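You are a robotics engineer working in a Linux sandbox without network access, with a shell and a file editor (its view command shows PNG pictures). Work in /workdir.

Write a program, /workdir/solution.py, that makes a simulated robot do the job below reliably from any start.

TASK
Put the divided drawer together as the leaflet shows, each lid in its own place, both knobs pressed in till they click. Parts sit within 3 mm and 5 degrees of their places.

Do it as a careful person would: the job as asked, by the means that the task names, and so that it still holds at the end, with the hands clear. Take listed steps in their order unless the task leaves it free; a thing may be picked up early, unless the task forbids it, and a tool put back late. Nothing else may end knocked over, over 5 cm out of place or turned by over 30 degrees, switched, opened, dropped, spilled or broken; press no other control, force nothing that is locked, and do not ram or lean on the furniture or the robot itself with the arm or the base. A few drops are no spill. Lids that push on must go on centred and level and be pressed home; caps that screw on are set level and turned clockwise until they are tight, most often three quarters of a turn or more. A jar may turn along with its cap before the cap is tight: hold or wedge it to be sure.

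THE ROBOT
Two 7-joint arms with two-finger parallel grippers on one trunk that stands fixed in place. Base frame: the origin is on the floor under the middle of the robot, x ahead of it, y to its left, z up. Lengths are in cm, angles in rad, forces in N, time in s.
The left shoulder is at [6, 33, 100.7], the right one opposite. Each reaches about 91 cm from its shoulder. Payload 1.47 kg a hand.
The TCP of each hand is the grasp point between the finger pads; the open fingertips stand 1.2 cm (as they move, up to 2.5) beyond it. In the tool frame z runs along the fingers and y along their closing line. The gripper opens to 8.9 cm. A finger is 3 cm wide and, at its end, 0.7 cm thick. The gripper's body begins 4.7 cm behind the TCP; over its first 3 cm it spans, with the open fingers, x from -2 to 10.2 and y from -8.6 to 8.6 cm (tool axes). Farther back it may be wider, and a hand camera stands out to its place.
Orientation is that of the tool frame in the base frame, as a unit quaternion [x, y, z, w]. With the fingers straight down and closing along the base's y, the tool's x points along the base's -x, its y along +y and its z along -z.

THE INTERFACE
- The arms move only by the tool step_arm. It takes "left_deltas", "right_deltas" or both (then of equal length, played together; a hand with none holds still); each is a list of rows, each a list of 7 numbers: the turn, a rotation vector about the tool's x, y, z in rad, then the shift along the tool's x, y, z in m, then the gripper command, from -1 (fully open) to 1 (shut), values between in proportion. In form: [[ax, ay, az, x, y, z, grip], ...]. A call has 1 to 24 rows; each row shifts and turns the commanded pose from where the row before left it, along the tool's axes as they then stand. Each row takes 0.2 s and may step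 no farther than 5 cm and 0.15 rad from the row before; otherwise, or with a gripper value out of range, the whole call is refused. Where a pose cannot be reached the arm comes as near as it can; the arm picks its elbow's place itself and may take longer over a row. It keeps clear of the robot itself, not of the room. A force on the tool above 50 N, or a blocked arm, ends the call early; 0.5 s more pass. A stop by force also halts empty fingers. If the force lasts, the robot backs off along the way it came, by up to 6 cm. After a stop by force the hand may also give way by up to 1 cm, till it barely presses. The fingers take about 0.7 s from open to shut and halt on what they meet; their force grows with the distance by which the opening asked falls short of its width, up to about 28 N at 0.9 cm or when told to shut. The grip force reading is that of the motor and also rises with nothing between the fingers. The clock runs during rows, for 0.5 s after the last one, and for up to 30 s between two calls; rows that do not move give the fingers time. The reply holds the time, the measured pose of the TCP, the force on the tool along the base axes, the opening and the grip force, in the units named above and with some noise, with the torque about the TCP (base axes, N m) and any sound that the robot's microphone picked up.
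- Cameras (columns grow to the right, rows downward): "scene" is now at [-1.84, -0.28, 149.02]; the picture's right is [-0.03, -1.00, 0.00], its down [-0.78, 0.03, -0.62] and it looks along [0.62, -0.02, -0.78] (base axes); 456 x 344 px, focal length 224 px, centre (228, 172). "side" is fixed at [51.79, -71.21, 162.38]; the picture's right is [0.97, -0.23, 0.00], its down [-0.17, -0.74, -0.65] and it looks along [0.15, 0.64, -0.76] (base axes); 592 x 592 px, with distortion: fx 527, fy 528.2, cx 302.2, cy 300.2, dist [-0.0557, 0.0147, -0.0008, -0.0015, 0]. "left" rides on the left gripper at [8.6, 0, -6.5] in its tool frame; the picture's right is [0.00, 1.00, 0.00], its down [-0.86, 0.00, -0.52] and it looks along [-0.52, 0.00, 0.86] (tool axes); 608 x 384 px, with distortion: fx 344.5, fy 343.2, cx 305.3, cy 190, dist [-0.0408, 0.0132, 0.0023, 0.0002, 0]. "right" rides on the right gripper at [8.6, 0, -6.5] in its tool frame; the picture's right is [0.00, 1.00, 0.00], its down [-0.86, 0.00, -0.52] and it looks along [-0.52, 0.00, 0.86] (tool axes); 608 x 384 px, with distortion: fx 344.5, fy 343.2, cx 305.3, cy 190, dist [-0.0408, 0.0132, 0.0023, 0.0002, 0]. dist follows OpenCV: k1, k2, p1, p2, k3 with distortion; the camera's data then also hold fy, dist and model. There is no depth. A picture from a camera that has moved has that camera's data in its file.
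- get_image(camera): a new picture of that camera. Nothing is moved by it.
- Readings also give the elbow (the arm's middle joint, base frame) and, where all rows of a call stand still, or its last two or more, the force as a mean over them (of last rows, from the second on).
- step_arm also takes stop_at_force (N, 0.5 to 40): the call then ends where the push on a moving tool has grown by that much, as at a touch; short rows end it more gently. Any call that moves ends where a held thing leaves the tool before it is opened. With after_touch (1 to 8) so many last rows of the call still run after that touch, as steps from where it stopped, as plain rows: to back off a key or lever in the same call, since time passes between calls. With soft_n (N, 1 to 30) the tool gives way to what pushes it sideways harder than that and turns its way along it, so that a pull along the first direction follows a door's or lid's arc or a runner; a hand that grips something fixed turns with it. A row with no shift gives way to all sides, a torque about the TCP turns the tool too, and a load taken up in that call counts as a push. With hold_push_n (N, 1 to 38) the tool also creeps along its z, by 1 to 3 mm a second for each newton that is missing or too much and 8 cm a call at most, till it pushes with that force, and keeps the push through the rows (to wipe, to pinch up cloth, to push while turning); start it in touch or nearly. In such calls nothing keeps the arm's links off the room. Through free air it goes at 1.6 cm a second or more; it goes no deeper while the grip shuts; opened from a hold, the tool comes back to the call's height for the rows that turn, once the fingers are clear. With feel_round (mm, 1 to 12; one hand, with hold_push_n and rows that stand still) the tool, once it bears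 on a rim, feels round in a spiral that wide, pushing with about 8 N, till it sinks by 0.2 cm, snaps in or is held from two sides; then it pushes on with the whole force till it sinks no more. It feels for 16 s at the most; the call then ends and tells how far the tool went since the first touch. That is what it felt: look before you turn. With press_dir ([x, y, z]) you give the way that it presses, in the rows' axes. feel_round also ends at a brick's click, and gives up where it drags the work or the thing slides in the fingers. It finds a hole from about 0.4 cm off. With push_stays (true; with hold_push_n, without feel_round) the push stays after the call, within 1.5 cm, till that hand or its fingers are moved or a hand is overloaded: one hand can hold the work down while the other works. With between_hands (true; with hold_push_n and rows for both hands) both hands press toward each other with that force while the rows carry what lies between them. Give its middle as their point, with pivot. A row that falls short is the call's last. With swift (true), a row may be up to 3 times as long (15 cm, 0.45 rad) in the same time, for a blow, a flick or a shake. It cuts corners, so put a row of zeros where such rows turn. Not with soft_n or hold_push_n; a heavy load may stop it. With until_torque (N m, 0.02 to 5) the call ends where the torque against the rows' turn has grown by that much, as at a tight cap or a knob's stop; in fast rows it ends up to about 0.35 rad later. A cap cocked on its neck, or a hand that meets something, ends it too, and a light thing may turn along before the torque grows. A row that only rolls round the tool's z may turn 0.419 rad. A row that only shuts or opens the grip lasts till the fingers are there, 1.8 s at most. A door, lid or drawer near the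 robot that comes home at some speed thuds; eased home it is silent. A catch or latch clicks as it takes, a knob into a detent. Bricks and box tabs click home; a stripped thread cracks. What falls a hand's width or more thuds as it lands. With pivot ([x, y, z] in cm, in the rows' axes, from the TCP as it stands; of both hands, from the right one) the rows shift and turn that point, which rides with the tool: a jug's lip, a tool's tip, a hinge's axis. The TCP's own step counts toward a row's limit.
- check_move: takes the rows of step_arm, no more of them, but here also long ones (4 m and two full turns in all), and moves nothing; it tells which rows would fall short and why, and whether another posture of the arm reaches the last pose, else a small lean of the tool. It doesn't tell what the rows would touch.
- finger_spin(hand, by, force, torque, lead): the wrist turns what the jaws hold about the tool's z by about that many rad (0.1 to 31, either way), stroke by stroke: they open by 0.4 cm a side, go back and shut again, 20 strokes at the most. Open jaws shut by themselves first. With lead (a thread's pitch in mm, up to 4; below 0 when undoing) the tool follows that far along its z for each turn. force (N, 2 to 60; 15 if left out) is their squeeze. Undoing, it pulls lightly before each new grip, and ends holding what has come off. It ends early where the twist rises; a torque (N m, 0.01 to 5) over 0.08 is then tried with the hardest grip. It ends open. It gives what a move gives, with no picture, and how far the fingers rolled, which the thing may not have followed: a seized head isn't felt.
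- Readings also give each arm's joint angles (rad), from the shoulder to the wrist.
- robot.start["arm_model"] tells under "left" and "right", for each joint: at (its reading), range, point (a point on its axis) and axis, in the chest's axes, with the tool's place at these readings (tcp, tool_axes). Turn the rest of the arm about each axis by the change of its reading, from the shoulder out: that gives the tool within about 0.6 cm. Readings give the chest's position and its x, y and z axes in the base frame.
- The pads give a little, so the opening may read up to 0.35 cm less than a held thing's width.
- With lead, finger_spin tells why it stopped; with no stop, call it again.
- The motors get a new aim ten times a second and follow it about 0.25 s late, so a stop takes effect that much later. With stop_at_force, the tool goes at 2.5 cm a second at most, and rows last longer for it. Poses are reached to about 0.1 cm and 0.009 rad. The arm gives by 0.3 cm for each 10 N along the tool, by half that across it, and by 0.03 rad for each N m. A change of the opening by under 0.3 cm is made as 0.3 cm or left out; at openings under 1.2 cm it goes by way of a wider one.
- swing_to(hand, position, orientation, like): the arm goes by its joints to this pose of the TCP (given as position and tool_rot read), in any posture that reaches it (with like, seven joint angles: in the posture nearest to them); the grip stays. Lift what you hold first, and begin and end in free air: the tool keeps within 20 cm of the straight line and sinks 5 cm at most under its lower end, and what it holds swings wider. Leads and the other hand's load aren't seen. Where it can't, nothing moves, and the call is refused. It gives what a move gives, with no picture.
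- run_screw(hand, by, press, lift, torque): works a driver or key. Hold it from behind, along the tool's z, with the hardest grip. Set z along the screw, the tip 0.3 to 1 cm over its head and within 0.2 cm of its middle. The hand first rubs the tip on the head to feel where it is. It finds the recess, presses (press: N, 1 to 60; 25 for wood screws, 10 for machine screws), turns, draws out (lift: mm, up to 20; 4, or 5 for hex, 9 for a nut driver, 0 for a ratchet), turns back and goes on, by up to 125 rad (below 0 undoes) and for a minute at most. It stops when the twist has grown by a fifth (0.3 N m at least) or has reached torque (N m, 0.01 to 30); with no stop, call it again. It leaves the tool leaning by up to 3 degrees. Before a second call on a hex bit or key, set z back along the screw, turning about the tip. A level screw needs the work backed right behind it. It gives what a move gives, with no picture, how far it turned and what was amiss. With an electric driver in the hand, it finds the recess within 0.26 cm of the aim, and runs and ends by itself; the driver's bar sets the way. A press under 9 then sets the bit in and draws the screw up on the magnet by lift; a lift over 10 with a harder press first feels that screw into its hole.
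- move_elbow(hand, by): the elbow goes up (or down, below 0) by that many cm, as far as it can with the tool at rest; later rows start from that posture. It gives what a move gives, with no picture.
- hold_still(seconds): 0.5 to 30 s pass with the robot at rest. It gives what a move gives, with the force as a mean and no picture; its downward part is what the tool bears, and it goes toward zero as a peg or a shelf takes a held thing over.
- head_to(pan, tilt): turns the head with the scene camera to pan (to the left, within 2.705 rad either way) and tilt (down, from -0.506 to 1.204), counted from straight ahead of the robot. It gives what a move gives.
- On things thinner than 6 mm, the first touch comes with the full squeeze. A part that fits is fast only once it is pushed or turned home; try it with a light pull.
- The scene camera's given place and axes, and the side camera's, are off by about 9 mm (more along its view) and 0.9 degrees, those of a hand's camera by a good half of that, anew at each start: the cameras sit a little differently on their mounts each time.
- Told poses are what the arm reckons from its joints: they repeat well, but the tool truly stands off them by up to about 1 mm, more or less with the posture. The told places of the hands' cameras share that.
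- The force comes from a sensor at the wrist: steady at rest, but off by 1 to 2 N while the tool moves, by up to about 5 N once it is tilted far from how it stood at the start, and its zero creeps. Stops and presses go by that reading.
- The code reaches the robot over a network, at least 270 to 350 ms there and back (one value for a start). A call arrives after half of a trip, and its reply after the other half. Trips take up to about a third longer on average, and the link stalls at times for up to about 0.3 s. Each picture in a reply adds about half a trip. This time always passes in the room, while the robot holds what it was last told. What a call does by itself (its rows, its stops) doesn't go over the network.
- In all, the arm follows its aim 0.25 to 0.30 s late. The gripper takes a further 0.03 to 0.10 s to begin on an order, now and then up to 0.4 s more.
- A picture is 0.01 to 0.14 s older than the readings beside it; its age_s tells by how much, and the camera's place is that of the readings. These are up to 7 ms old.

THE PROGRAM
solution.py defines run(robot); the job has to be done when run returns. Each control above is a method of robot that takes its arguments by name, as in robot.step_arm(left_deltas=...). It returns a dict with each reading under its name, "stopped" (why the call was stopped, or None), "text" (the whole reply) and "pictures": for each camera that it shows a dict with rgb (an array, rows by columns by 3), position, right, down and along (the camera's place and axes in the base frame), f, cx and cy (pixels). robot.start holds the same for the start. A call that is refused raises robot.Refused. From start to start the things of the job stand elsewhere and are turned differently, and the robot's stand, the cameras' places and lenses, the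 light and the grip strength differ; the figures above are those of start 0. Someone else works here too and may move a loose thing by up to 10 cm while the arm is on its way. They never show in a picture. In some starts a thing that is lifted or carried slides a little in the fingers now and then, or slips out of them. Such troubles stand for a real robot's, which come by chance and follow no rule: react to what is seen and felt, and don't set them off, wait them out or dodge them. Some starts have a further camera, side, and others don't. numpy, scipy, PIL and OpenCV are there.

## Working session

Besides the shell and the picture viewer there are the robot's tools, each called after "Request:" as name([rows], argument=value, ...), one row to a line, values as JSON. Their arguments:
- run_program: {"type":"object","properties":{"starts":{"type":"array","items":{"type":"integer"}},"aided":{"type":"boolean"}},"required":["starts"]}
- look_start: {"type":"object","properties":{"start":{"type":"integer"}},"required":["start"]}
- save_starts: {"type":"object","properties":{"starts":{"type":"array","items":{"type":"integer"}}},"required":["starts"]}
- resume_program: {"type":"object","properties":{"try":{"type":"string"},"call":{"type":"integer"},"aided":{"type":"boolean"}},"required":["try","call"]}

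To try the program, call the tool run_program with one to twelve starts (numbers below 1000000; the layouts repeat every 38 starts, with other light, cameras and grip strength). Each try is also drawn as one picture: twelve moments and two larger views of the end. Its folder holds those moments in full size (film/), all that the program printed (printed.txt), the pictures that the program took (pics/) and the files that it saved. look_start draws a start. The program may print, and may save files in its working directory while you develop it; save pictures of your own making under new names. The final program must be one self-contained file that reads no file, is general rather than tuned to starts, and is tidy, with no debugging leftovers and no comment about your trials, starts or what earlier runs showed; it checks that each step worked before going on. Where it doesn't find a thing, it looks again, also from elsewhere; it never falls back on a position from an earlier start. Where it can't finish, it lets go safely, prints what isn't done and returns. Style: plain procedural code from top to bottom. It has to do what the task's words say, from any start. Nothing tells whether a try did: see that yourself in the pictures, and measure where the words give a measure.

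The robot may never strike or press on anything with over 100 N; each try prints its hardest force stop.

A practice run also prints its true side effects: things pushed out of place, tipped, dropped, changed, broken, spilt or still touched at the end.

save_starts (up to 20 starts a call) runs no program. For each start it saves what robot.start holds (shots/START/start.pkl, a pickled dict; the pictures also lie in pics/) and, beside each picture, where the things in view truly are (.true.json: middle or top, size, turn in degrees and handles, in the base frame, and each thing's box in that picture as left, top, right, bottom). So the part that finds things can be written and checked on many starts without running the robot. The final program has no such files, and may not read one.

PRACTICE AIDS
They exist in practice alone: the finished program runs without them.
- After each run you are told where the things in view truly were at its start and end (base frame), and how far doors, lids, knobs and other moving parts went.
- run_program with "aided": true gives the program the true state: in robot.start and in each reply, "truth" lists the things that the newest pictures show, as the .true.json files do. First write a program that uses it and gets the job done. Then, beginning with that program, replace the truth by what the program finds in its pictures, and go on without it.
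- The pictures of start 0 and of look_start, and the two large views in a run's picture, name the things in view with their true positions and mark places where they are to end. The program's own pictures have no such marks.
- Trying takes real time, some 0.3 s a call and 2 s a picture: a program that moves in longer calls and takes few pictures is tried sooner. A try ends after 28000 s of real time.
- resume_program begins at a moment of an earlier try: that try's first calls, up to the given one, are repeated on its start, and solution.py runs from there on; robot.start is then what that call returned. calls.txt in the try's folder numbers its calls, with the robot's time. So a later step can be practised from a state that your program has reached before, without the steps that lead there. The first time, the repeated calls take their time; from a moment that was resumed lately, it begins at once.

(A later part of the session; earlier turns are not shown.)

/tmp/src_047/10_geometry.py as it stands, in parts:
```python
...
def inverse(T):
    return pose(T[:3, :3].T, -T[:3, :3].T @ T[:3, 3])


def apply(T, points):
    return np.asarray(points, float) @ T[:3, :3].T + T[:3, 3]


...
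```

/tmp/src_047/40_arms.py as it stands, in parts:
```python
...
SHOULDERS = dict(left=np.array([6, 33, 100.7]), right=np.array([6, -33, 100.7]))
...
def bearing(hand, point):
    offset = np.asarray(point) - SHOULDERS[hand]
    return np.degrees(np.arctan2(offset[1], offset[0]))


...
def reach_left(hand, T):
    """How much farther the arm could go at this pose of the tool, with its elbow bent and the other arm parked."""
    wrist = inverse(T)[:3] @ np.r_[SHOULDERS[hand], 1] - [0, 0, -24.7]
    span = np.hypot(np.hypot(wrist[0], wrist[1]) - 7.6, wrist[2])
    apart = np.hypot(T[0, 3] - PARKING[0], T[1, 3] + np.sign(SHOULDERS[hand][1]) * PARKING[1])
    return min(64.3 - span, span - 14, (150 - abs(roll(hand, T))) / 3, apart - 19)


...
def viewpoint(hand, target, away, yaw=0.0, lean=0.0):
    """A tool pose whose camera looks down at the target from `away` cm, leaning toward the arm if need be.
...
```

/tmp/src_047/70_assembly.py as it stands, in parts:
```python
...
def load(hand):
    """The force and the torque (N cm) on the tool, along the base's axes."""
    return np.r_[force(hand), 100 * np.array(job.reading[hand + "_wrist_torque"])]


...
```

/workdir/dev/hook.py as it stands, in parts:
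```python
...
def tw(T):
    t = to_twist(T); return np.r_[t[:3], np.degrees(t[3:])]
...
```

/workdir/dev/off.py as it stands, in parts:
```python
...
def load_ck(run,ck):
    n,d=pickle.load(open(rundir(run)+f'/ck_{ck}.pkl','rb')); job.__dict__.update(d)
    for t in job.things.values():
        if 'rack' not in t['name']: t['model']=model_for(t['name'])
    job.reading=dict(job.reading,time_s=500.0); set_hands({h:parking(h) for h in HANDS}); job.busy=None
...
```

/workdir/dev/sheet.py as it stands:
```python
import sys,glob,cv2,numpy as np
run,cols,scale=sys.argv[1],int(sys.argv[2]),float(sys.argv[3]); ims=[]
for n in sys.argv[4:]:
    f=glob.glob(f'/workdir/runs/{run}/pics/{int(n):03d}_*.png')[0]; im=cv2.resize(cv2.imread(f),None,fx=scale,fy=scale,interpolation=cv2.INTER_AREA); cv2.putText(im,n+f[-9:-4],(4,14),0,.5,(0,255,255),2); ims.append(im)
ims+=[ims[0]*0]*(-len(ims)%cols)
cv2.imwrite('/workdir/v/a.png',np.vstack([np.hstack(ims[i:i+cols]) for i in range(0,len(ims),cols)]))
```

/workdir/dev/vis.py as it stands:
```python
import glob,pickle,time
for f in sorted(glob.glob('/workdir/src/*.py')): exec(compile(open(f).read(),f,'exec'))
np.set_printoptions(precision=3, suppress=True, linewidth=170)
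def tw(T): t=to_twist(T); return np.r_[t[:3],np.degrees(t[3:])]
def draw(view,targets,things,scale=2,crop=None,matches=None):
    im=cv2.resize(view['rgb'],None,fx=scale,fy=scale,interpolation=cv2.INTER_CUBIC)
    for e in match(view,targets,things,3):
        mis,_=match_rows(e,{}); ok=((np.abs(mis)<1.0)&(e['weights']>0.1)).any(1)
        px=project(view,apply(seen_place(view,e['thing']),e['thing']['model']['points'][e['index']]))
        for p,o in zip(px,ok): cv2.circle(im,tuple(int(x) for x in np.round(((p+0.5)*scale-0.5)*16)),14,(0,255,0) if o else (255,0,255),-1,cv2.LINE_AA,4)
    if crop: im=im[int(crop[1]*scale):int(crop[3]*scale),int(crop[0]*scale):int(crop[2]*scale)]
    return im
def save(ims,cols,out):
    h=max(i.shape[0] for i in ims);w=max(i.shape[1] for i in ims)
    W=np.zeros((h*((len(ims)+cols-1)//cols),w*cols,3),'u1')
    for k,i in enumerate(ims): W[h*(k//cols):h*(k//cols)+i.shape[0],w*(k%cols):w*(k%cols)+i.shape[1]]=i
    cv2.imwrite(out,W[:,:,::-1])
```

```bash
cd /workdir; cat src/70_assembly.py
```

```text
# ---------------------------------------------------------------- measuring the drawer
# A part that is in the drawer rides on the bottom, and has its "home" in the bottom's frame.

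SIDES, ENDS = ("left side", "right side"), ("front", "back")
CLEAR = WALL_TOP + 1.6
RIMS = dict(back=[WALL_TOP], front=[TAIL_TOP, FLOOR], long=[WALL_TOP],
            short=[WALL_TOP, FLOOR + DIVIDER_HEIGHT, FLOOR + DIVIDER_HEIGHT / 2])
TAIL_HEIGHTS = dict(back=[0.35, 0.12, -0.01, -0.14, -0.27, -0.4, -0.53], front=[0.24, 0.1, -0.03, -0.16, -0.29, -0.42])
TAIL_AIMS = dict(
    back=[(0.1, 0), (0.24, 0), (0, 0), (0.1, 0.15), (0.1, -0.15), (0.36, 0), (-0.12, 0), (0.24, 0.15), (0.24, -0.15)],
    front=[(0, -0.05), (-0.13, -0.05), (0.13, -0.05), (0, 0.1), (-0.13, 0.1), (0.13, 0.1), (-0.26, 0.1), (0.26, 0.1)])


def drawer_parts():
    return [job.things["bottom"]] + riders(job.things["bottom"])


def is_placed(thing):
    return thing["parent"] is not None and thing["parent"] is job.things.get("bottom") and not thing.get("astray")


def seat(home, host_names):
    """Where a part belongs, going by the parts that are to hold it."""
    hosts = [job.things[name] for name in host_names]
    if len(hosts) == 1:
        return place(hosts[0]) @ inverse(hosts[0]["home"]) @ home
    spots = [[apply(inverse(host["home"]), home[:3, 3])[0], 0, host["model"]["high"][2]] for host in hosts]
    meant = np.array([apply(host["home"], spot) for host, spot in zip(hosts, spots)])
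    found = np.array([apply(place(host), spot) for host, spot in zip(hosts, spots)])
    angles = [np.degrees(np.arctan2(*(pair[1] - pair[0])[1::-1])) for pair in (meant, found)]
    return shift(*found.mean(0)) @ turn(z=angles[1] - angles[0]) @ shift(*-meant.mean(0)) @ home


def drawer_play():
    bottom, *parts = drawer_parts()
    bottom["rest"] = level(bottom["T"], TABLE)
    joints = [(part, [0.12, 0.12, 0.02, 0.15, 0.05, 0.4]) for part in parts]
    return [(bottom, [0.5, 0.5, 0.15, 0.15, 0.15, 1.5])] + joints


def drawer_support():
    parts = drawer_parts()
    return sum(part["support"] * part["seen"] for part in parts) / (sum(part["seen"] for part in parts) + 10)


def drawer_views(hand, away):
    """Looks at the drawer from one side after the other."""
    centre = apply(job.things["bottom"]["T"], [MIDDLE, 0, 4])
    for yaw, lean in ((0, -15), (50, 5), (-50, -20), (0, 15)):
        yield from look_at(hand, centre, away, bearing(hand, centre) / 2 + yaw, lean)


def find_drawer():
    """Finds the drawer anew by the tops of its boards, in case it has been shifted."""
    bottom, *parts = drawer_parts()
    last, boards = level(bottom["T"], TABLE), [part for part in parts if is_board(part)]
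    outlines = [face_outline(board["model"], board["T"], 8) for board in boards[:6]]
    outlines += [face_outline(bottom["model"])] * (len(boards) < 3)
    for view in drawer_views(nearer_hand(last[:3, 3]), 38):
        spots, yaws = around(last[:3, 3], 11, TABLE, 0.3), heading(last) + np.arange(-18, 19, 1.5)
        for _, bottom["T"] in search(view, outlines, spots, yaws, count=2):
            refine([view], drawer_parts(), drawer_play(), (6, 4, 3, 2))
            note("find drawer", _, tw(inverse(last) @ bottom["T"]), drawer_support())
            if drawer_support() > (0.55 if distance(bottom["T"], last) < 1 else 0.7):
                return
        bottom["T"] = last
    raise Setback("the drawer was not found")


def measure_drawer(views, thing, free):
    """Fits the drawer and the part that goes into it. A front that misses a tail may have shoved a side along."""
    targets = [part for part in drawer_parts() if part is not thing] + [thing]
    refine(views, targets, free, (9, 5, 3, 2))
    for side in [job.things[name] for name in SIDES if thing["name"] == "front"]:
        copies = [body(side["name"], side["model"], side["T"] @ shift(x), side["parent"])
                  for x in np.arange(-1.5, 1.6, 0.25)]
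        for copy in copies:
            fit(views, [copy], [copy] + others(side), [(copy, [0.2, 0.05, 0.02, 0.1, 0.05, 0.3])], (4, 2))
        best = max(copies, key=lambda copy: copy["detail"])
        if best["detail"] > side["detail"] + 0.12 and distance(best["T"], side["T"]) > 0.3:
            note("SHOVED", side["name"], tw(side["T"]), tw(best["T"]), side["detail"], best["detail"])
            side["T"] = side["rest"] = best["T"]
            refine(views, targets, free, (4, 3, 2))


def sighting_pose(hand, target, spot):
    """A pose over the drawer, turned like the target, from which the camera sees the spot past the held part."""
    aside = np.sign(target[:3, 1] @ (SHOULDERS[hand] - target[:3, 3]))
    T = lifted(hand, target, CLEAR)
    eye, ray = apply(T, CAMERA_MOUNT[:3, 3]), T[:3, :3] @ [-0.4, -0.3 * aside, 1]
    T = shift(*(spot - eye - ray * (spot - eye)[2] / ray[2])) @ T
    T[0, 3] = max(T[0, 3], min(target[0, 3], job.things["holder"]["T"][0, 3] - 2))
    return lifted(hand, T, CLEAR)


def sight(hand, goal, spots):
    """Measures the drawer and the held part together, with the tool turned as it will be at the goal.

    Most errors of the camera and the arm then cancel.
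    """
    thing, views = held_by(hand), []
    spots = sorted(apply(goal, spots), key=lambda spot: np.linalg.norm(spot - tool(hand)[:3, 3]))
    for _ in range(8):
        travel(hand, sighting_pose(hand, goal @ inverse(thing["T"]), spots[len(views)]), CLEAR, rest=3)
        views.append(look(hand))
        if follow_slide(views[-1], thing):
            views = []
        if len(views) == len(spots):
            break
    else:
        raise Setback(f"the {thing['name']} keeps sliding in the fingers")
    before = [part["T"] for part in drawer_parts() + [thing]]  #dev
    free = [(thing, play_of(thing)), (job.mounts[hand], [0.003] * 3 + [0.005, 0.005, 0.1])]
    measure_drawer(views, thing, drawer_play() + free)
    note("  sight", drawer_support(), tw(inverse(before[0]) @ drawer_parts()[0]["T"]), "held", tw(inverse(before[-1]) @ thing["T"]), thing["support"])
    if drawer_support() < (0.55 if len(drawer_parts()) > 1 else 0.38):
        raise Setback("the drawer is not where it was")


def is_home(thing, hosts):
    """Whether each end of the thing's top was seen at its place, going by the nearest part that holds it."""
    low, high = thing["model"]["low"], thing["model"]["high"]
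    allowed = [0.9 if "knob" in thing["name"] else 0.3 if thing["name"] == "back" else 0.5, 0.45, 0.3]
    offsets = []
    for end in np.array([[low[0], 0, high[2]], [high[0], 0, high[2]]]):
        host = min(hosts, key=lambda name: np.linalg.norm(job.things[name]["home"][:3, 3] - apply(thing["home"], end)))
        offsets.append(apply(inverse(seat(thing["home"], [host])) @ place(thing), end) - end)
    note("  inspect", thing["name"], np.round(offsets[0], 2), np.round(offsets[1], 2), thing["support"], thing["seen"], drawer_support(), tw(job.things["bottom"]["T"])[[0, 1, 5]])
    return thing["support"] > 0.55 and (np.abs(offsets) < allowed).all()


def inspect(hand, thing, hosts):
    """Checks on a part that was just put in; if it is not at home, it counts as astray."""
    views = []
    spread = [0.1, 0.1, 0.4, 0.3, 1, 0.5] if is_board(thing) else [0.3, 0.3, 0.02, 0.3, 0.3, 2]
    for view in itertools.islice(drawer_views(hand, 30), 3):
        views.append(view)
        thing["T"] = thing["rest"] = inverse(place(thing["parent"])) @ seat(thing["home"], hosts)
        measure_drawer(views, thing, [entry for entry in drawer_play() if entry[0] is not thing] + [(thing, spread)])
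        if is_home(thing, hosts):
            thing["rest"] = thing["home"]
            return
    del thing["rest"]
    thing["astray"], thing["missing"] = True, thing["support"] < 0.55
    raise Setback(f"the {thing['name']} does not sit in its place")


# ---------------------------------------------------------------- closing the joints

def load(hand):
    """The force and the torque (N cm) on the tool, along the base's axes."""
    return np.r_[force(hand), 100 * np.array(job.reading[hand + "_wrist_torque"])]


def hover(hand, goal):
    """Brings the held part to the goal in free air, and makes sure that it has not slid on the way."""
    thing = held_by(hand)
    if is_board(thing):
        travel(hand, lifted(hand, goal @ inverse(thing["T"]), CLEAR), CLEAR)
        follow_slide(look(hand), thing)
    for _ in range(3):
        travel(hand, goal @ inverse(thing["T"]), CLEAR, rest=3)
        if not follow_slide(look(hand), thing):
            return
    raise Setback(f"the {thing['name']} keeps sliding in the fingers")


def slide_on(hand, goal):
    """Stands a side on the table next to the bottom and slides its groove over the bottom's tongue."""
    thing = held_by(hand)
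    inward = -np.sign(thing["home"][1, 3]) * goal[:3, 1] * [1, 1, 0]
    goal = goal @ shift(x=-0.12)
    hover(hand, shift(*(-0.9 * inward + [0, 0, 1.0])) @ goal)
    target = goal @ inverse(thing["T"])
    if not touch(hand, [0, 0, -1.9], 7) or tool(hand)[2, 3] - target[2, 3] > 0.8:
        raise Setback(f"the {thing['name']} does not stand on the table")
    note("  on table", tw(inverse(target) @ tool(hand)), load(hand))
    nudge(hand, 1.2 * inward, 0.93 * inward, pace=0.12)
    note("  slid", tw(inverse(target) @ tool(hand)), load(hand))


def sweep(hand, goal, push, tries):
    """Rubs a board that rests on a rim to and fro, across and then along, so that it drops in.

    If it bears on one end only, that end is swung about the other one.
    """
    start, half, width = tool(hand), held_by(hand)["model"]["high"][0], 0.24 + 0.07 * tries
    bears = apply(inverse(goal), start[:3, 3])[0] - push[3:] @ goal[:3, 1] / max(push[2], 1.0)
    note("    bears", bears)
    if abs(bears) > 0.45 * half:
        pivot = goal @ shift(x=-np.sign(bears) * half)
        across = [pivot @ turn(z=np.degrees(side * width / (2 * half))) @ inverse(pivot) @ start for side in (1, -1)]
    else:
        across = [shift(*(side * width * goal[:3, 1])) @ start for side in (1, -1)]
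    along = [shift(*(side * width * goal[:3, 0])) @ start for side in (1, -1)]
    if tries % 3 == 2:
        way = [start, across[0], along[0], across[1], along[1], across[0], start]
    else:
        way = [start, across[0], start, across[1], start, along[0], start, along[1], start]
    play(hand, [between(a, b, share) for a, b in zip(way, way[1:]) for share in (0.5, 1)], rest=3)


def end_toward(thing, side):
    return np.sign(apply(inverse(thing["home"]), side["home"][:3, 3])[0])


def start_tail(hand, goal, side, free):
    """Starts the dovetail that joins the held board to one side.

    The loose side would follow any rubbing along the board, so a tail that catches is lifted and aimed anew.
    """
    thing = held_by(hand)
    name, end = thing["name"], end_toward(thing, side)
    shoulder = np.array([end * INNER_WIDTH / 2, 0, 0])
    mouth = apply(seat(thing["home"], [side["name"]]), shoulder + [0, 0, RIMS[name][0] - thing["home"][2, 3]])
    along, across = -end * goal[:3, 0], goal[:3, 1]

    def caught():
        push = load(hand) - free
        note("  tail", side["name"], apply(inverse(goal), apply(place(thing), shoulder)) - apply(inverse(goal), mouth), push)
        return -end * push[3:] @ across > 13

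    for inward, aside in TAIL_AIMS[name]:
        for height in TAIL_HEIGHTS[name]:
            aim = mouth + inward * along + aside * across + [0, 0, height]
            nudge(hand, aim - apply(place(thing), shoulder), rest=3)
            if height < 0.2 and caught():
                if name == "front":
                    break
                nudge(hand, 0.22 * across, -0.22 * across, [0, 0, 0], pace=0.11, rest=3)
                if caught():
                    break
        else:
            return
        nudge(hand, [0, 0, 0.3], rest=0)
    raise Setback(f"the {name} does not join the {side['name']}")


def start_tails(hand, goal):
    """Slants the back or the front, so that its dovetails enter one after the other. Returns the load in free air.

    The front then draws the sides along, till it stands square and just clear of the bottom's edge.
    """
    thing = held_by(hand)
    sides = sorted((job.things[name] for name in SIDES),
                   key=lambda side: -abs(apply(side["T"], [thing["home"][0, 3], 0, 0])[1]))
    if thing["name"] == "back":
        hover(hand, goal @ shift(z=WALL_TOP - FLOOR + 1.3) @ turn(y=2.2 * end_toward(thing, sides[0])))
        free = load(hand)
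    else:
        slanted = goal @ shift(0, -0.25, TAIL_TOP + 0.52) @ turn(y=1.2 * end_toward(thing, sides[0]))
        hover(hand, shift(z=1.3) @ slanted)
        free = load(hand)
        go(hand, slanted @ inverse(thing["T"]), pace=0.2, rest=3, stop_at_force=6)
    for side in sides:
        start_tail(hand, goal, side, free)
    if thing["name"] == "front":
        square = level(seat(thing["home"], ["bottom"]), goal[2, 3])
        goal = square @ shift(y=min(-0.1, apply(inverse(square), goal[:3, 3])[1]))
        for part in riders(job.things["bottom"]):
            part["T"] = part["rest"] = part["home"]
    here = inverse(goal) @ place(thing)
    move(hand, goal @ shift(here[0, 3] / 2, 0, here[2, 3]) @ inverse(thing["T"]), pace=0.1, rest=3)
    return free


def slide_down(hand, goal):
    """Lowers a board into its grooves, in short steps where its foot passes a rim.

    A few newtons on one end would turn a long board in the fingers, so each step is felt at rest.
    """
    thing = held_by(hand)
    rises = [rim - thing["home"][2, 3] for rim in RIMS[thing["name"].split()[0]]]
    if thing["name"] in ENDS:
        free = start_tails(hand, goal)
    else:
        hover(hand, shift(z=rises[0] + 0.8) @ goal)
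        free = load(hand)
    note("  over", tw(inverse(goal) @ place(thing)))
    stuck_at, tries = np.inf, 0
    for _ in range(80):
        height, push = place(thing)[2, 3] - goal[2, 3], load(hand) - free
        if push[2] > 2 or np.linalg.norm(push[3:5]) > 14: note("  step", tw(inverse(goal) @ place(thing)), push)  #dev
        if push[2] < 3.5 and np.linalg.norm(push[3:5]) < 17:
            rise = max([rise for rise in rises if rise < height + 0.5] + [0])
            if height > rise + 1.1:
                if touch(hand, [0, 0, rise + 0.7 - height], 5, pace=0.25):
                    rises.append(place(thing)[2, 3] - goal[2, 3])
                play(hand, [], rest=2)
            else:
                nudge(hand, [0, 0, -0.17], rest=3)
            continue
        tries, stuck_at = tries + 1 if stuck_at - height < 0.3 else 0, height
        if height < 0.3 or height < 0.85 and tries == 2:
            return
        if tries == 6:
            break
        if tries == 0 and follow_slide(look(hand), thing):
            nudge(hand, [0, 0, 0.3], rest=3)
            continue
        if thing["name"] == "front" and abs(height - FLOOR) < 0.3:
            nudge(hand, [0, 0, 0.25], [0, 0, 0.25] - 0.18 * goal[:3, 1], rest=3)
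        else:
            sweep(hand, goal, push, tries)
    raise Setback(f"the {thing['name']} does not go down its grooves")


def set_lid(hand, goal):
    """Lowers a lid into its cell. If it lands on the middle lid's edge, it is shifted away from that."""
    thing = held_by(hand)
    away = np.sign(thing["home"][1, 3]) * job.things["bottom"]["T"][:3, 1] * [1, 1, 0]
    hover(hand, shift(*(0.06 * away + [0, 0, 1.6])) @ goal)
    for _ in range(3):
        landed = touch(hand, [0, 0, goal[2, 3] - 0.7 - place(thing)[2, 3]], 5)
        follow_slide(look(hand), thing)
        note("  lid", tw(inverse(goal) @ place(thing)), load(hand))
        if landed and place(thing)[2, 3] < goal[2, 3] + 0.3:
            return
        nudge(hand, [0, 0, 0.5], 0.13 * away + [0, 0, 0.5])
    raise Setback(f"the {thing['name']} does not go into its cell")


def push_drawer_back(behind):
    """Pushes the drawer by its front till that stands so far behind the knobs' holder, to make room for the knobs.

    That also brings the front up against the bottom.
    """
    bottom, front = job.things["bottom"], job.things["front"]
    goal = job.things["holder"]["T"][0, 3] + behind
    for _ in range(7):
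        way = goal - place(front)[0, 3]
        if way < 1.5:
            return
        start = pinch(4.5, apply(place(front), [0, -FRONT_WALL / 2 - 2.8, 3.3]), heading(bottom["T"]), 12)
        hand = nearer_hand(start[:3, 3])
        set_opening(hand, 4.5)
        travel(hand, start, rest=0)
        nudge(hand, [way + 1.3, 0, 0], pace=0.4, stop_at_force=15)
        bottom["T"] = shift(x=tool(hand)[0, 3] - start[0, 3] - 1.3) @ bottom["T"]
        nudge(hand, [-1.5, 0, 0], [-1.5, 0, 6], pace=0.8, rest=0)
        set_opening(hand, OPEN)
        find_drawer()
    raise Setback("the drawer does not slide back")


def set_knob(hand, goal):
    """Feels a knob's peg into its hole in short steps, since a few newtons push the drawer away.

    Where the peg catches, it is aimed anew the way that the hole's rim pushes it.
    """
    knob = held_by(hand)

    def feel(*aim):
        move(hand, goal @ shift(*aim) @ inverse(knob["T"]), pace=0.2, rest=3)
        return force(hand) @ goal[:3, :3]

    hover(hand, goal @ shift(-2.0))
    depth, end, aim = -1.5, -0.55, np.array([0, 0.07])
    free, blind = feel(depth, *aim), [(0, 0.15), (0, -0.3), (0.15, 0.15), (-0.3, 0), (0.15, 0.15)]
    while depth < end and blind:
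        depth += 0.2
        push = feel(depth, *aim) - free
        note("  knob", depth, aim, tw(inverse(goal) @ place(knob))[:3], push)
        if -push[0] > 1.6:
            guide = np.linalg.norm(push[1:])
            aim = aim + (0.11 * push[1:] / guide if guide > 0.9 else blind[0])
            depth, end, blind = depth - 0.2, max(end, depth + 0.3), blind[1:]
            feel(depth - 0.05, *aim)
        else:
            aim = aim + 0.03 * push[1:]
    grasped = depth >= end and (feel(depth, aim[0] - 0.23, aim[1]) - feel(depth, aim[0] + 0.23, aim[1]))[1]
    note("  wiggle", grasped)
    if grasped < 1.4:
        nudge(hand, -2.2 * goal[:3, 0], pace=0.3, rest=0)
        raise Setback(f"the {knob['name']} misses its hole")
    feel(depth + 0.75, *aim)
    note("  pushed", force(hand) @ goal[:3, :3] - free)
    job.things["bottom"]["T"] = shift(*((depth + 0.8) * goal[:3, 0])) @ job.things["bottom"]["T"]


def press_knob(knob):
    """Squeezes a knob till it clicks, with one finger on its head and the other inside the drawer.

    The fingers close a little behind its middle, so that they never draw the front off the bottom.
    """
    span = KNOB_COLLAR - KNOB_END + FRONT_WALL
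    tips = apply(seat(knob["home"], ["front"]), [KNOB_END + span / 2 + 0.25, 0, -1.0])
    yaw = heading(job.things["bottom"]["T"])
    hand, target = max(((hand, pinch(span, tips, yaw + side)) for hand in free_hands() for side in (90, -90)),
                       key=lambda option: min(reach_left(*option), 8) + (option[0] == job.busy))
    set_opening(hand, span + 2.6)
    travel(hand, target)
    heard = []
    for width in (span + 0.8, span + 0.3, 0):
        set_opening(hand, width)
        heard.append(job.reading.get("heard"))
        play(hand, [], rest=3)
        heard.append(job.reading.get("heard"))
        note("  squeeze", width, opening(hand), job.reading[hand + "_grasp_force"], force(hand), str(heard))
    set_opening(hand, span + 1.4)
    nudge(hand, [0, 0, 6], pace=1, rest=0)
    set_opening(hand, OPEN)
    if not any(sound in str(heard) for sound in ("snap", "click")):
        raise Setback(f"the {knob['name']} has not clicked")


# ---------------------------------------------------------------- putting the parts in

def steps():
    """The leaflet's steps 2 to 7: the parts, their homes in the drawer and the parts that hold them."""
    yield ["left side"], [shift(MIDDLE, (INNER_WIDTH + WALL) / 2)], ["bottom"]
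    yield ["right side"], [shift(MIDDLE, -(INNER_WIDTH + WALL) / 2)], ["bottom"]
    yield ["back"], [shift(MIDDLE + (INNER_DEPTH + WALL) / 2, 0, FLOOR) @ turn(z=90)], SIDES
    yield ["front"], [shift(MIDDLE - (INNER_DEPTH + FRONT_WALL) / 2) @ turn(z=-90)], SIDES
    yield (["long divider 1", "long divider 2"],
           [shift(MIDDLE + x, 0, FLOOR) @ turn(z=yaw) for x in ROWS for yaw in (90, -90)], SIDES)
    for k, y in enumerate(COLUMNS[::-1]):
        yield [f"short divider {k + 1}"], [shift(MIDDLE, y, FLOOR) @ turn(z=yaw) for yaw in (0, 180)], ENDS
    for name, y in (("maple lid", 0), ("walnut lid", PITCH), ("cherry lid", -PITCH)):
        cell = shift(MIDDLE, y, FLOOR + DIVIDER_HEIGHT - LID_PLUG)
        yield [name], [cell @ turn(z=yaw) for yaw in range(0, 360, 90)], SIDES


def fetch(things, homes, hosts):
    """Takes the handiest of the parts, and gives it the handiest of the homes that are still free."""
    taken = [part["home"] for part in drawer_parts() if is_placed(part)]
    homes = [home for home in homes if all(distance(home, other) > 1 for other in taken)]
    goals = [seat(home, hosts) for home in homes]
    strays = [thing for thing in things if thing.get("astray") or thing.get("missing") or thing["parent"] is None]
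    things = strays or things
    for thing in things:
        thing["goals"] = goals
        find_part(thing)
    for _ in range(2):
        plans = [(plan, thing) for thing in things for plan in [plan_grasp(thing, goals, 7)] if plan]
        if plans:
            break
        if "knob" in things[0]["name"]:
            push_drawer_back(10)
            raise Setback(f"there is no room at the {things[0]['name']}")
        set_aside(things[0], goals)
    if not plans:
        raise Setback(f"the {things[0]['name']} is out of reach")
    (_, hand, grasp, goal), thing = min(plans, key=lambda entry: entry[0][0])
    thing["home"] = next(home for home, other in zip(homes, goals) if other is goal)
    note("PUT", thing["name"], hand, _, tw(grasp), tw(thing["home"]))
    if job.busy == hand:
        park(hand)
    take(hand, thing, grasp)
    thing["ready"] = True
    return thing


def put_in(names, homes, hosts):
    """Puts one of the named parts in its place and returns it. It may be in a hand from an earlier try."""
    clear_hands(names)
    things = [job.things[name] for name in names if not is_placed(job.things[name])]
    thing = next((thing for thing in things if thing["parent"] in HANDS), None) or fetch(things, homes, hosts)
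    hand, name, low, high = thing["parent"], thing["name"], thing["model"]["low"], thing["model"]["high"]
    if "side" in name:
        spots, close = [[0, 0, FLOOR]], slide_on
    elif "lid" in name:
        spots, close = [[0, 0, 0]], set_lid
    elif "knob" in name:
        spots, close = [[KNOB_TIP, 0, WALL_TOP - HOLE_HEIGHT]], set_knob
    else:
        spots, close = [[low[0], 0, high[2]], [high[0], 0, high[2]]], slide_down
    sight(hand, seat(thing["home"], hosts), spots)
    thing["ready"] = "knob" in name
    close(hand, seat(thing["home"], hosts))
    let_go(hand, job.things["bottom"])
    inspect(hand, thing, hosts)
    return thing


def open_steps():
    return [step for step in steps() if not all(is_placed(job.things[name]) for name in step[0])]


def put_next():
    put_in(*open_steps()[0])
```

```bash
cd /workdir; cat > dev/t22.py <<'EOF'
exec(open('/workdir/dev/off.py').read())
import re
out=[]
for d in glob.glob('/workdir/runs/04[0347]_*'):
    J={}
    if not os.path.exists(d+'/joints.txt'): continue
    for l in open(d+'/joints.txt'):
        m=re.findall(r'\[([^\]]*)\]',l)
        J[int(l.split()[0])]=(l.split()[2],np.array(m[1].split(),float))
    for f in glob.glob(d+'/view*.pkl'):
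        n=int(f.split('view')[-1][:-4])
        if n-1 in J:
            v=pickle.load(open(f,'rb')); h=v['hand']
            if J[n-1][0]!=h: continue
            T=v['hands'][h]
            wrist = inverse(T)[:3] @ np.r_[SHOULDERS[h], 1] - [0, 0, -24.7]
            span = np.hypot(np.hypot(wrist[0], wrist[1]) - 7.6, wrist[2])
            out.append((span,J[n-1][1][3],*T[:3,3],*apply(T,[0,0,-24.7])))
out=np.array(sorted(out)); print(len(out)); print(out[:25]); print(out[25:400:20]); print(out[np.argsort(out[:,2])[:10]])
load_ck('047_start468','s2')
for yaw,lean in ((0, 12), (70, -18), (-70, -18)):
    c=np.array([28.1,-22.5,76]); T=viewpoint('right',c,36,bearing('right',c)/2+yaw,lean); print(T is not None and (tw(T),reach_left('right',T),apply(T,[0,0,-24.7])))
EOF
python3 dev/t22.py
```

```text
3582
[[ 15.428   3.06   31.313 -21.192  97.606  17.171 -23.387 117.738]
 [ 15.522   3.05   39.393  23.64   90.919  22.368  18.616 108.095]
 [ 15.731   3.08   37.669  34.8   100.641  20.73   34.491 118.616]
 [ 15.803   3.07   37.75   31.96  100.642  20.854  32.296 118.656]
 [ 16.073   3.     39.083  23.583  93.21   21.94   18.333 110.2  ]
 [ 16.202   3.06   38.465  32.609 100.605  21.57   32.641 118.623]
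 [ 16.241   3.01   39.714  23.335  92.351  22.625  18.459 109.506]
 [ 16.241   3.05   36.637 -24.141 100.635  19.935 -26.279 118.707]
 [ 16.555   3.05   37.586  40.96  100.591  20.818  39.219 118.645]
 [ 16.686   3.05   37.732  41.637 100.589  20.901  39.773 118.571]
 [ 16.892   3.04   32.618  50.076 100.605  16.235  45.906 118.613]
 [ 17.318   3.03   43.318 -31.487  96.737  26.4   -31.75  114.732]
 [ 17.502   2.96   41.852 -40.529  92.824  25.026 -46.316 109.956]
 [ 17.701   2.99   38.822 -23.605 100.645  22.094 -25.554 118.713]
 [ 17.86    2.99   37.3   -19.431 100.629  20.716 -22.62  118.655]
 [ 18.011   2.94   42.429 -40.729  92.717  25.563 -46.571 109.792]
 [ 18.141   2.95   42.633 -40.102  93.424  25.819 -45.929 110.555]
 [ 18.971   2.97   40.589 -30.869  97.643  26.249 -31.149 117.752]
 [ 18.972   2.97   42.611  35.306 100.529  25.646  34.964 118.479]
 [ 19.325   2.92   42.827  31.201 100.567  26.013  31.623 118.656]
 [ 19.351   2.96   40.538 -28.384  97.7    26.345 -29.182 117.9  ]
 [ 19.487   2.95   43.087  30.349 100.475  26.255  30.831 118.545]
 [ 19.698   2.92   33.153 -21.819 100.001  20.625 -24.188 121.157]
 [ 19.836   2.94   43.528  30.371 100.53   26.683  30.885 118.588]
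 [ 19.949   2.93   42.073  22.829 100.533  25.311  24.835 118.564]]
[[ 20.247   2.92   43.168  24.992 100.533  26.372  26.633 118.569]
 [ 22.812   2.77   47.138  36.427 100.687  30.28   35.552 118.719]
 [ 23.736   2.75   41.392  50.29   95.321  26.932  51.161 115.327]
 [ 25.526   2.74   46.146 -26.779  97.357  33.61  -28.913 118.532]
 [ 26.503   2.71   35.028  19.791  86.539  35.038  19.759 111.239]
 [ 27.859   2.63   53.907  23.368  92.515  36.564  18.958 109.54 ]
 [ 28.86    2.63   37.802  18.089  85.113  37.711  18.197 109.813]
 [ 29.732   2.6    37.784  15.507  83.741  37.804  15.492 108.442]
 [ 30.501   2.4    57.311 -39.854  92.366  40.21  -44.992 109.432]
 [ 31.087   2.53   46.746 -18.103  78.042  41.53  -18.065 102.185]
 [ 31.636   2.53   34.951  10.235  87.922  35.084  10.299 112.622]
 [ 32.1     2.39   49.775   0.464  96.423  31.514  -6.443 111.554]
 [ 32.617   2.5    45.244 -29.451  84.884  44.959 -30.739 109.549]
 [ 32.949   2.48   39.201   9.804  98.363  32.657  11.932 122.086]
 [ 33.309   2.48   37.638   8.47   82.058  37.925   8.347 106.757]
 [ 33.586   2.46   47.147  33.02   77.758  47.139  33.204 102.458]
 [ 34.121   2.44   49.485  11.308  99.992  37.05   14.077 121.154]
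 [ 34.317   2.38   56.411  46.488  94.559  42.006  48.985 114.468]
 [ 34.621   2.37   57.046  46.061  94.544  42.536  48.592 114.372]]
[[ 26.494   2.72   26.913  -5.432 108.419  11.381 -12.006 126.465]
 [ 21.376   2.85   28.466  -4.847 100.639  12.94  -11.441 118.683]
 [ 28.989   2.62   28.87   10.724  91.263  28.928  10.398 115.961]
 [ 27.848   2.66   28.964  10.166  88.058  28.835   9.647 112.753]
 [ 27.618   2.67   28.969  10.777  88.417  29.018  10.442 113.115]
 [ 29.714   2.6    28.993  10.095  91.247  29.055   9.381 115.937]
 [ 37.455   2.32   29.17   -2.089  91.103  29.1    -1.952 115.803]
 [ 22.218   2.86   29.224  27.325  90.946  29.309  27.237 115.646]
 [ 22.18    2.86   29.238  27.691  90.975  29.343  27.71  115.675]
 [ 37.979   2.3    29.248  -2.645  91.026  29.167  -2.617 115.727]]
(array([  19.023,  -24.547,  100.592, -162.184,  -18.058,  -64.131]), np.float64(1.263099770494101), array([  2.544, -28.262, 118.612]))
(array([  28.638,  -18.297,  101.95 , -128.125, -112.771,  -14.768]), np.float64(15.212689050935218), array([ 27.925, -23.871, 126.002]))
(array([ 30.39 , -26.066, 101.95 , 151.669, -82.853,  17.482]), np.float64(16.068508200034692), array([ 27.353, -21.337, 126.002]))
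```

```bash
cd /workdir; sed -n '/DROPPED maple/,$p' runs/047_start472/log.txt | cut -c1-200 | head -50; ls runs/047_start472/pics | tail -16 | paste -sd' '; python3 dev/sheet.py 047_start472 3 0.8 $(ls runs/047_start472/pics/*.png | tail -6 | xargs -n1 basename | cut -c1-3)
```

```text
[716] DROPPED maple lid [ 78.419 -12.117  82.582  -0.076  -0.101  73.279]
[717] SETBACK the right arm was stopped: the held thing left the tool
[731]   fallen? 0.841 0.697 211 0.031 [90.856 -1.335 76.398 45.163 47.794 84.227]
[731]   fallen? 0.744 0.681 417 0.106 [  73.974  -15.958   77.003 -135.175  -55.261   18.421]
[731]   fallen? 0.757 0.677 418 0.137 [  73.975  -15.954   77.037 -135.575  -55.424   19.739]
[731]   fallen? 0.048 0.147 156 -0.674 [ 78.279 -12.316  74.73   -1.853  -2.609  67.623]
[731]   fallen? 0.048 0.127 173 -0.678 [ 78.549 -12.1    75.048  -0.026   1.223  77.94 ]
[731]   fallen? 0.042 0.136 169 -0.706 [ 78.463 -12.073  75.188   1.702   2.502  78.084]
[731]   fallen? 0.035 0.106 198 5.0 [ 78.615 -12.145  81.967  -1.249  -0.442  72.377]
[731] FOUND maple lid [90.856 -1.335 76.398 45.163 47.794 84.227] from [ 78.449 -12.127  82.612  -0.076  -0.101  73.279]
[731] SETBACK the maple lid lies where it cannot be gripped
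[735] SETBACK the maple lid lies where it cannot be gripped
[735] SETBACK the maple lid lies where it cannot be gripped
[735] SETBACK the maple lid lies where it cannot be gripped
[735] SETBACK the maple lid lies where it cannot be gripped
[735] SETBACK the maple lid lies where it cannot be gripped
[735] SETBACK the maple lid lies where it cannot be gripped
764_left.json 764_left.png 771_right.json 771_right.png 777_right.json 777_right.png 786_right.json 786_right.png 788_right.json 788_right.png 790_right.json 790_right.png 792_right.json 792_right.png 794_right.json 794_right.png
```

```bash
cd /workdir; cat src/50_survey.py
```

```text
# ---------------------------------------------------------------- finding things

RACKS = dict(left=(6.9, [("left side", -9.5, 0), ("long divider 1", -5, 0), ("long divider 2", -0.5, 0),
                         ("back", 4, 180), ("front", 9, 0)]),
             right=(6.05, [("right side", 9, 0)] + [(f"short divider {k + 1}", 4.5 - 4.5 * k, 0) for k in range(4)]))
RACK_FLOOR = 0.6
KNOBS = ("left knob", "right knob")
LID_COLOURS = {"walnut lid": (0.45, 0.7), "maple lid": (0.05, 1.7), "cherry lid": (1.4, 1.0)}
ON_TABLE = [1.0, 1.0, 0.03, 0.1, 0.1, 5.0]


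def make_models():
    models = {"bottom": bottom_model(), "left side": side_model(-1), "right side": side_model(1),
              "back": back_model(), "front": front_model(), "lid": lid_model(), "knob": knob_model(),
              "long divider": divider_model(26.1, COLUMNS, True), "short divider": divider_model(15.7, ROWS, False),
              "holder": holder_model(), "leaflet": leaflet_model(), "underside": lid_model(True)}
    models["lid"]["main"] = models["holder"]["main"] = 1
    return models


def model_for(name):
    return next(model for kind, model in job.models.items() if kind in name)


def add(name, T, parent=None, model=None):
    job.things[name] = body(name, model or model_for(name), T, parent)
    return job.things[name]


def riders(thing):
    return [other for other in job.things.values() if other["parent"] is thing]


def others(*things):
    return [other for other in job.things.values() if all(other is not thing for thing in things)]


def thickness(model):
    return model["high"][1] - model["low"][1]


def rack_outlines(boards):
    return [(points, tangents, inside[:1]) for points, tangents, inside in
            (face_outline(board["model"], board["T"], 7) for board in boards)]


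def find_rack(hand):
    """Finds the rack on the hand's side by the tops of its boards, in a view that shows them whole."""
    half, slots = RACKS[hand]
    model = rack_model([(y, thickness(model_for(name))) for name, y, _ in slots], half)
    rack = add(hand + " rack", np.eye(4), model=model)
    boards = [add(name, shift(0, y, RACK_FLOOR) @ turn(z=yaw), rack) for name, y, yaw in slots]
    for x, y in ((60, 32), (72, 32), (45, 32), (62, 50), (62, 15)):
        target = np.array([x, np.sign(SHOULDERS[hand][1]) * y, TABLE])
        for _ in range(3):
            rack["T"] = np.eye(4)
            spots = np.vstack([around(target, 26, TABLE + error, 0.3) for error in (-1.3, 0, 1.3)])
            found = [(view, *best) for view in look_at(hand, target, 46, lean=4)
                     for best in search(view, rack_outlines(boards), spots, np.arange(-6, 7, 1.5))]
            note("rack", hand, target, *[(f[1], tw(f[2])) for f in found])
            if not found or found[0][1] < 0.6:
                break
            view, score, rack["T"] = found[0]
            if (np.abs(rack["T"][:2, 3] - target[:2]) < [4, 10]).all() and score > 0.7:
                refine([view], boards, [(rack, [1, 1, 1, 0.5, 0.5, 2])], (5, 3))
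                note("  fitted", tw(rack["T"]), [board["support"] for board in boards])
                return
            target = np.r_[rack["T"][:2, 3], TABLE]
    raise Setback(f"the {hand} rack was not found")


def find_leaflet():
    """The leaflet stands behind the racks, where the arms have to keep clear of it."""
    middle = np.mean([job.things[hand + " rack"]["T"][:3, 3] for hand in HANDS], 0)
    model = job.models["leaflet"]
    if job.busy:
        park(job.busy)
    outline = (model["points"][::12], model["tangents"][::12], np.zeros((0, 3)))
    spots = grid(middle[0] + np.array([6, 32]), middle[1] + np.array([-22, 22]), TABLE, 0.5)
    for pan, tilt in ((0, 0.75), (0.15, 0.6), (-0.15, 0.85)):
        job.reading = job.robot.head_to(pan=pan, tilt=tilt)
        picture = job.robot.get_image(camera="scene")["pictures"]["scene"]
        view = make_view(picture, body("mount", None, np.eye(4)), tools())
        for _, T in search(view, [outline], spots, np.arange(-24, 25, 3), count=3):
            leaflet = body("leaflet", model, T)
            fit([view], [leaflet], [leaflet], [(leaflet, [1, 1, 1, 0.5, 0.5, 2])], (4, 3))
            note("leaflet", _, tw(leaflet["T"]), leaflet["support"])
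            if leaflet["support"] > 0.5:
                add("leaflet", leaflet["T"])
                return
    raise Setback("the leaflet was not found")


def measure_leaflet():
    """A hand's camera places the leaflet's foot more truly than the head's."""
    leaflet = job.things["leaflet"]
    foot, model = level(leaflet["T"], TABLE), leaflet["model"]
    low = np.flatnonzero(model["points"][:, 2] < 9)[::6]
    outline = (model["points"][low], model["tangents"][low], np.zeros((0, 3)))
    spots, yaws = around(foot[:3, 3], 5, TABLE, 0.2), heading(foot) + np.arange(-3, 3.1, 0.75)
    for view in look_at(nearer_hand(foot[:3, 3]), apply(foot, [-3, 0, 0]), 44):
        for score, T in search(view, [outline], spots, yaws):
            note("leaflet foot", score, tw(inverse(leaflet["T"]) @ T))
            if score > 0.75:
                leaflet["T"] = T


def calibrate_with(hand, views, view):
    """Adds a view of the hand's rack to those that its camera's mount is fitted to, if it agrees with them."""
    mount, rack = job.mounts[hand], job.things[hand + " rack"]
    boards, tries = riders(rack), []
    spots, yaws = around(rack["T"][:3, 3], 2.4, rack["T"][2, 3], 0.12), heading(rack["T"]) + np.arange(-1.5, 2, 1)
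    for _, T in [(0, rack["T"])] + search(view, rack_outlines(boards), spots, yaws, count=4, apart=0.4):
        view["error"]["T"] = inverse(view["told"]) @ rack["T"] @ inverse(T) @ view["told"]
        fit([view], boards, boards, [(view["error"], [1.0] * 6)], (6, 4, 3))
        tries.append((np.mean([board["support"] for board in boards]), view["error"]["T"]))
    view["support"], view["error"]["T"] = max(tries, key=lambda entry: entry[0])
    note("cal", hand, [t[0] for t in tries], tw(view["error"]["T"]))
    if view["support"] > max([0.6] + [0.82 * other["support"] for other in views]):
        views.append(view)
        rack["rest"] = shift(*rack["T"][:2, 3], TABLE) @ turn(z=heading(rack["T"]))
        free = [(mount, [0.5] * 6), (rack, [2, 2, 0.05, 0.05, 0.05, 2])]
        fit(views, boards, boards, free + [(view["error"], [0.03] * 6) for view in views], (3, 2))


def calibrate(hand):
    """Finds how the camera truly sits on the hand, from views of its rack from several sides."""
    target, views = apply(job.things[hand + " rack"]["T"], [0, 0, 3]), []
    for away, yaw, lean, aside in ((30, 0, 0, 0), (28, 75, -15, 0), (26, 0, -20, 12), (27, -75, -15, 0),
                                   (27, 10, 15, -12), (28, -10, 5, 12), (26, 45, -5, -4), (32, -20, -10, 0)):
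        for view in look_at(hand, target + [0, aside, 0], away, bearing(hand, target) + yaw, lean):
            calibrate_with(hand, views, view)
        if len(views) == 6:
            break
    note("mount", hand, tw(job.mounts[hand]["T"]), tw(job.things[hand + " rack"]["T"]))
    note("  errors", np.abs([tw(view["error"]["T"]) for view in views]).max(0))
    if len(views) < 3:
        raise Setback(f"the {hand} camera could not be calibrated")
    del job.mounts[hand]["rest"]


def surroundings(view, thing):
    """The pixels of a ring on the table round the thing, as far as they are in sight."""
    low, high = thing["model"]["low"] - 1.5, thing["model"]["high"] + 1.5
    ring = grid((low[0], high[0]), (low[1], high[1]), 0, 0.4)
    ring = ring[((ring[:, :2] < low[:2] + 0.7) | (ring[:, :2] > high[:2] - 0.7)).any(1)]
    pixels = pixels_of(view, apply(thing["T"], ring))
    return pixels[sample(1 - covered_mask(view, others(thing)), pixels) > 0.5]


def lid_colour(view, lid, mat):
    """How red and how light the lid is against the mat's pixels."""
    plate = pixels_of(view, apply(lid["T"], box((-1.8, 1.8), (-1.8, 0, 1.8), [LID_TOP])))
    red, green, _ = np.median(sample(view["rgb"], plate), 0) / np.median(sample(view["rgb"], mat), 0)
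    return np.array([2.5 * (red - green), green])


def spot_things(view, kind, centre, radius, but=None):
    """Things of a kind that lie on the mat near `centre`, besides those already known; the best first."""
    model, found = model_for(kind), []
    yaws = dict(lid=np.arange(0, 90, 7.5), bottom=np.arange(-90, 90, 2.0), holder=np.arange(-6, 7, 3.0))[kind]
    spots = around(centre, radius, TABLE, 0.25)
    for score, T in search(view, [face_outline(model)], spots, yaws, others(but), 4 if kind == "lid" else 2):
        thing = body(kind, model, T)
        if score > 0.55:
            fit([view], [thing], [thing] + others(but), [(thing, ON_TABLE)], (5, 3, 2))
            ring = surroundings(view, thing)
            mat = ring[sample(wood_mask(view), ring) < 0.5] if len(ring) else ring
            note("spot", kind, round(score, 2), tw(thing["T"]), round(thing["support"], 2), thing["seen"], len(mat), len(ring))
            bare = 0.65 if thing["support"] < 0.75 or kind == "lid" and score < 0.85 else 0.2
            if score > 0.7 and thing["support"] > 0.6 and len(mat) > bare * len(ring) + 10:
                thing["colour"] = lid_colour(view, thing, mat)
                found.append(thing)
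    return found


def spot_loose(view, centre, radius):
    """Adds the bottom, the knobs' holder and the lids that the view shows and that are not yet known."""
    for kind in ("bottom", "holder"):
        if kind not in job.things:
            job.things.update({kind: thing for thing in spot_things(view, kind, centre, radius)[:1]})
    for lid in spot_things(view, "lid", centre, radius) if len(lids()) < 3 else []:
        job.things[f"lid {len(lids())}"] = lid


def lids():
    return [thing for name, thing in job.things.items() if "lid" in name]


def name_lids():
    """Gives the three woods to the lids that match them best."""
    found = [job.things.pop(name) for name in list(job.things) if "lid" in name]
    note("colours", *[lid["colour"] for lid in found])
    best = min(itertools.permutations(found, 3), key=lambda order: sum(
        np.sum((lid["colour"] - colour) ** 2) for lid, colour in zip(order, LID_COLOURS.values())))
    for lid, name in zip(best, LID_COLOURS):
        lid["name"], job.things[name] = name, lid


def nearer_hand(point):
    return min(HANDS, key=lambda hand: np.linalg.norm(np.asarray(point) - SHOULDERS[hand]) + 20 * bool(held_by(hand)))


def table_views():
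    """Looks over the table, a part at a time: yields each view and the point that it is aimed at."""
    left, right = (job.things[hand + " rack"]["T"][:3, 3] for hand in HANDS)
    middle = (left + right) / 2
    targets = [right + [-10, 0, 0], right + [2, -18, 0], right + [2, 16, 0], middle + [-2, 0, 0], middle + [-12, 8, 0],
               middle + [10, 6, 0], left + [-12, 0, 0], left + [0, 16, 0], right + [14, 0, 0]]
    for away, yaw in ((42, 0), (34, 50)):
        for target in targets:
            hand = nearer_hand(target)
            for view in look_at(hand, target, away, yaw):
                yield view, target


def find_loose_parts():
    for view, target in table_views():
        spot_loose(view, target, 22)
        if "bottom" in job.things and "holder" in job.things and len(lids()) >= 3:
            for name, y in zip(KNOBS, (2.6, -2.6)):
                add(name, shift(-1.94, y, 2.74) @ turn(y=-6), job.things["holder"])
            return name_lids()
    raise Setback("the bottom, the knobs' holder or a lid was not found")
```

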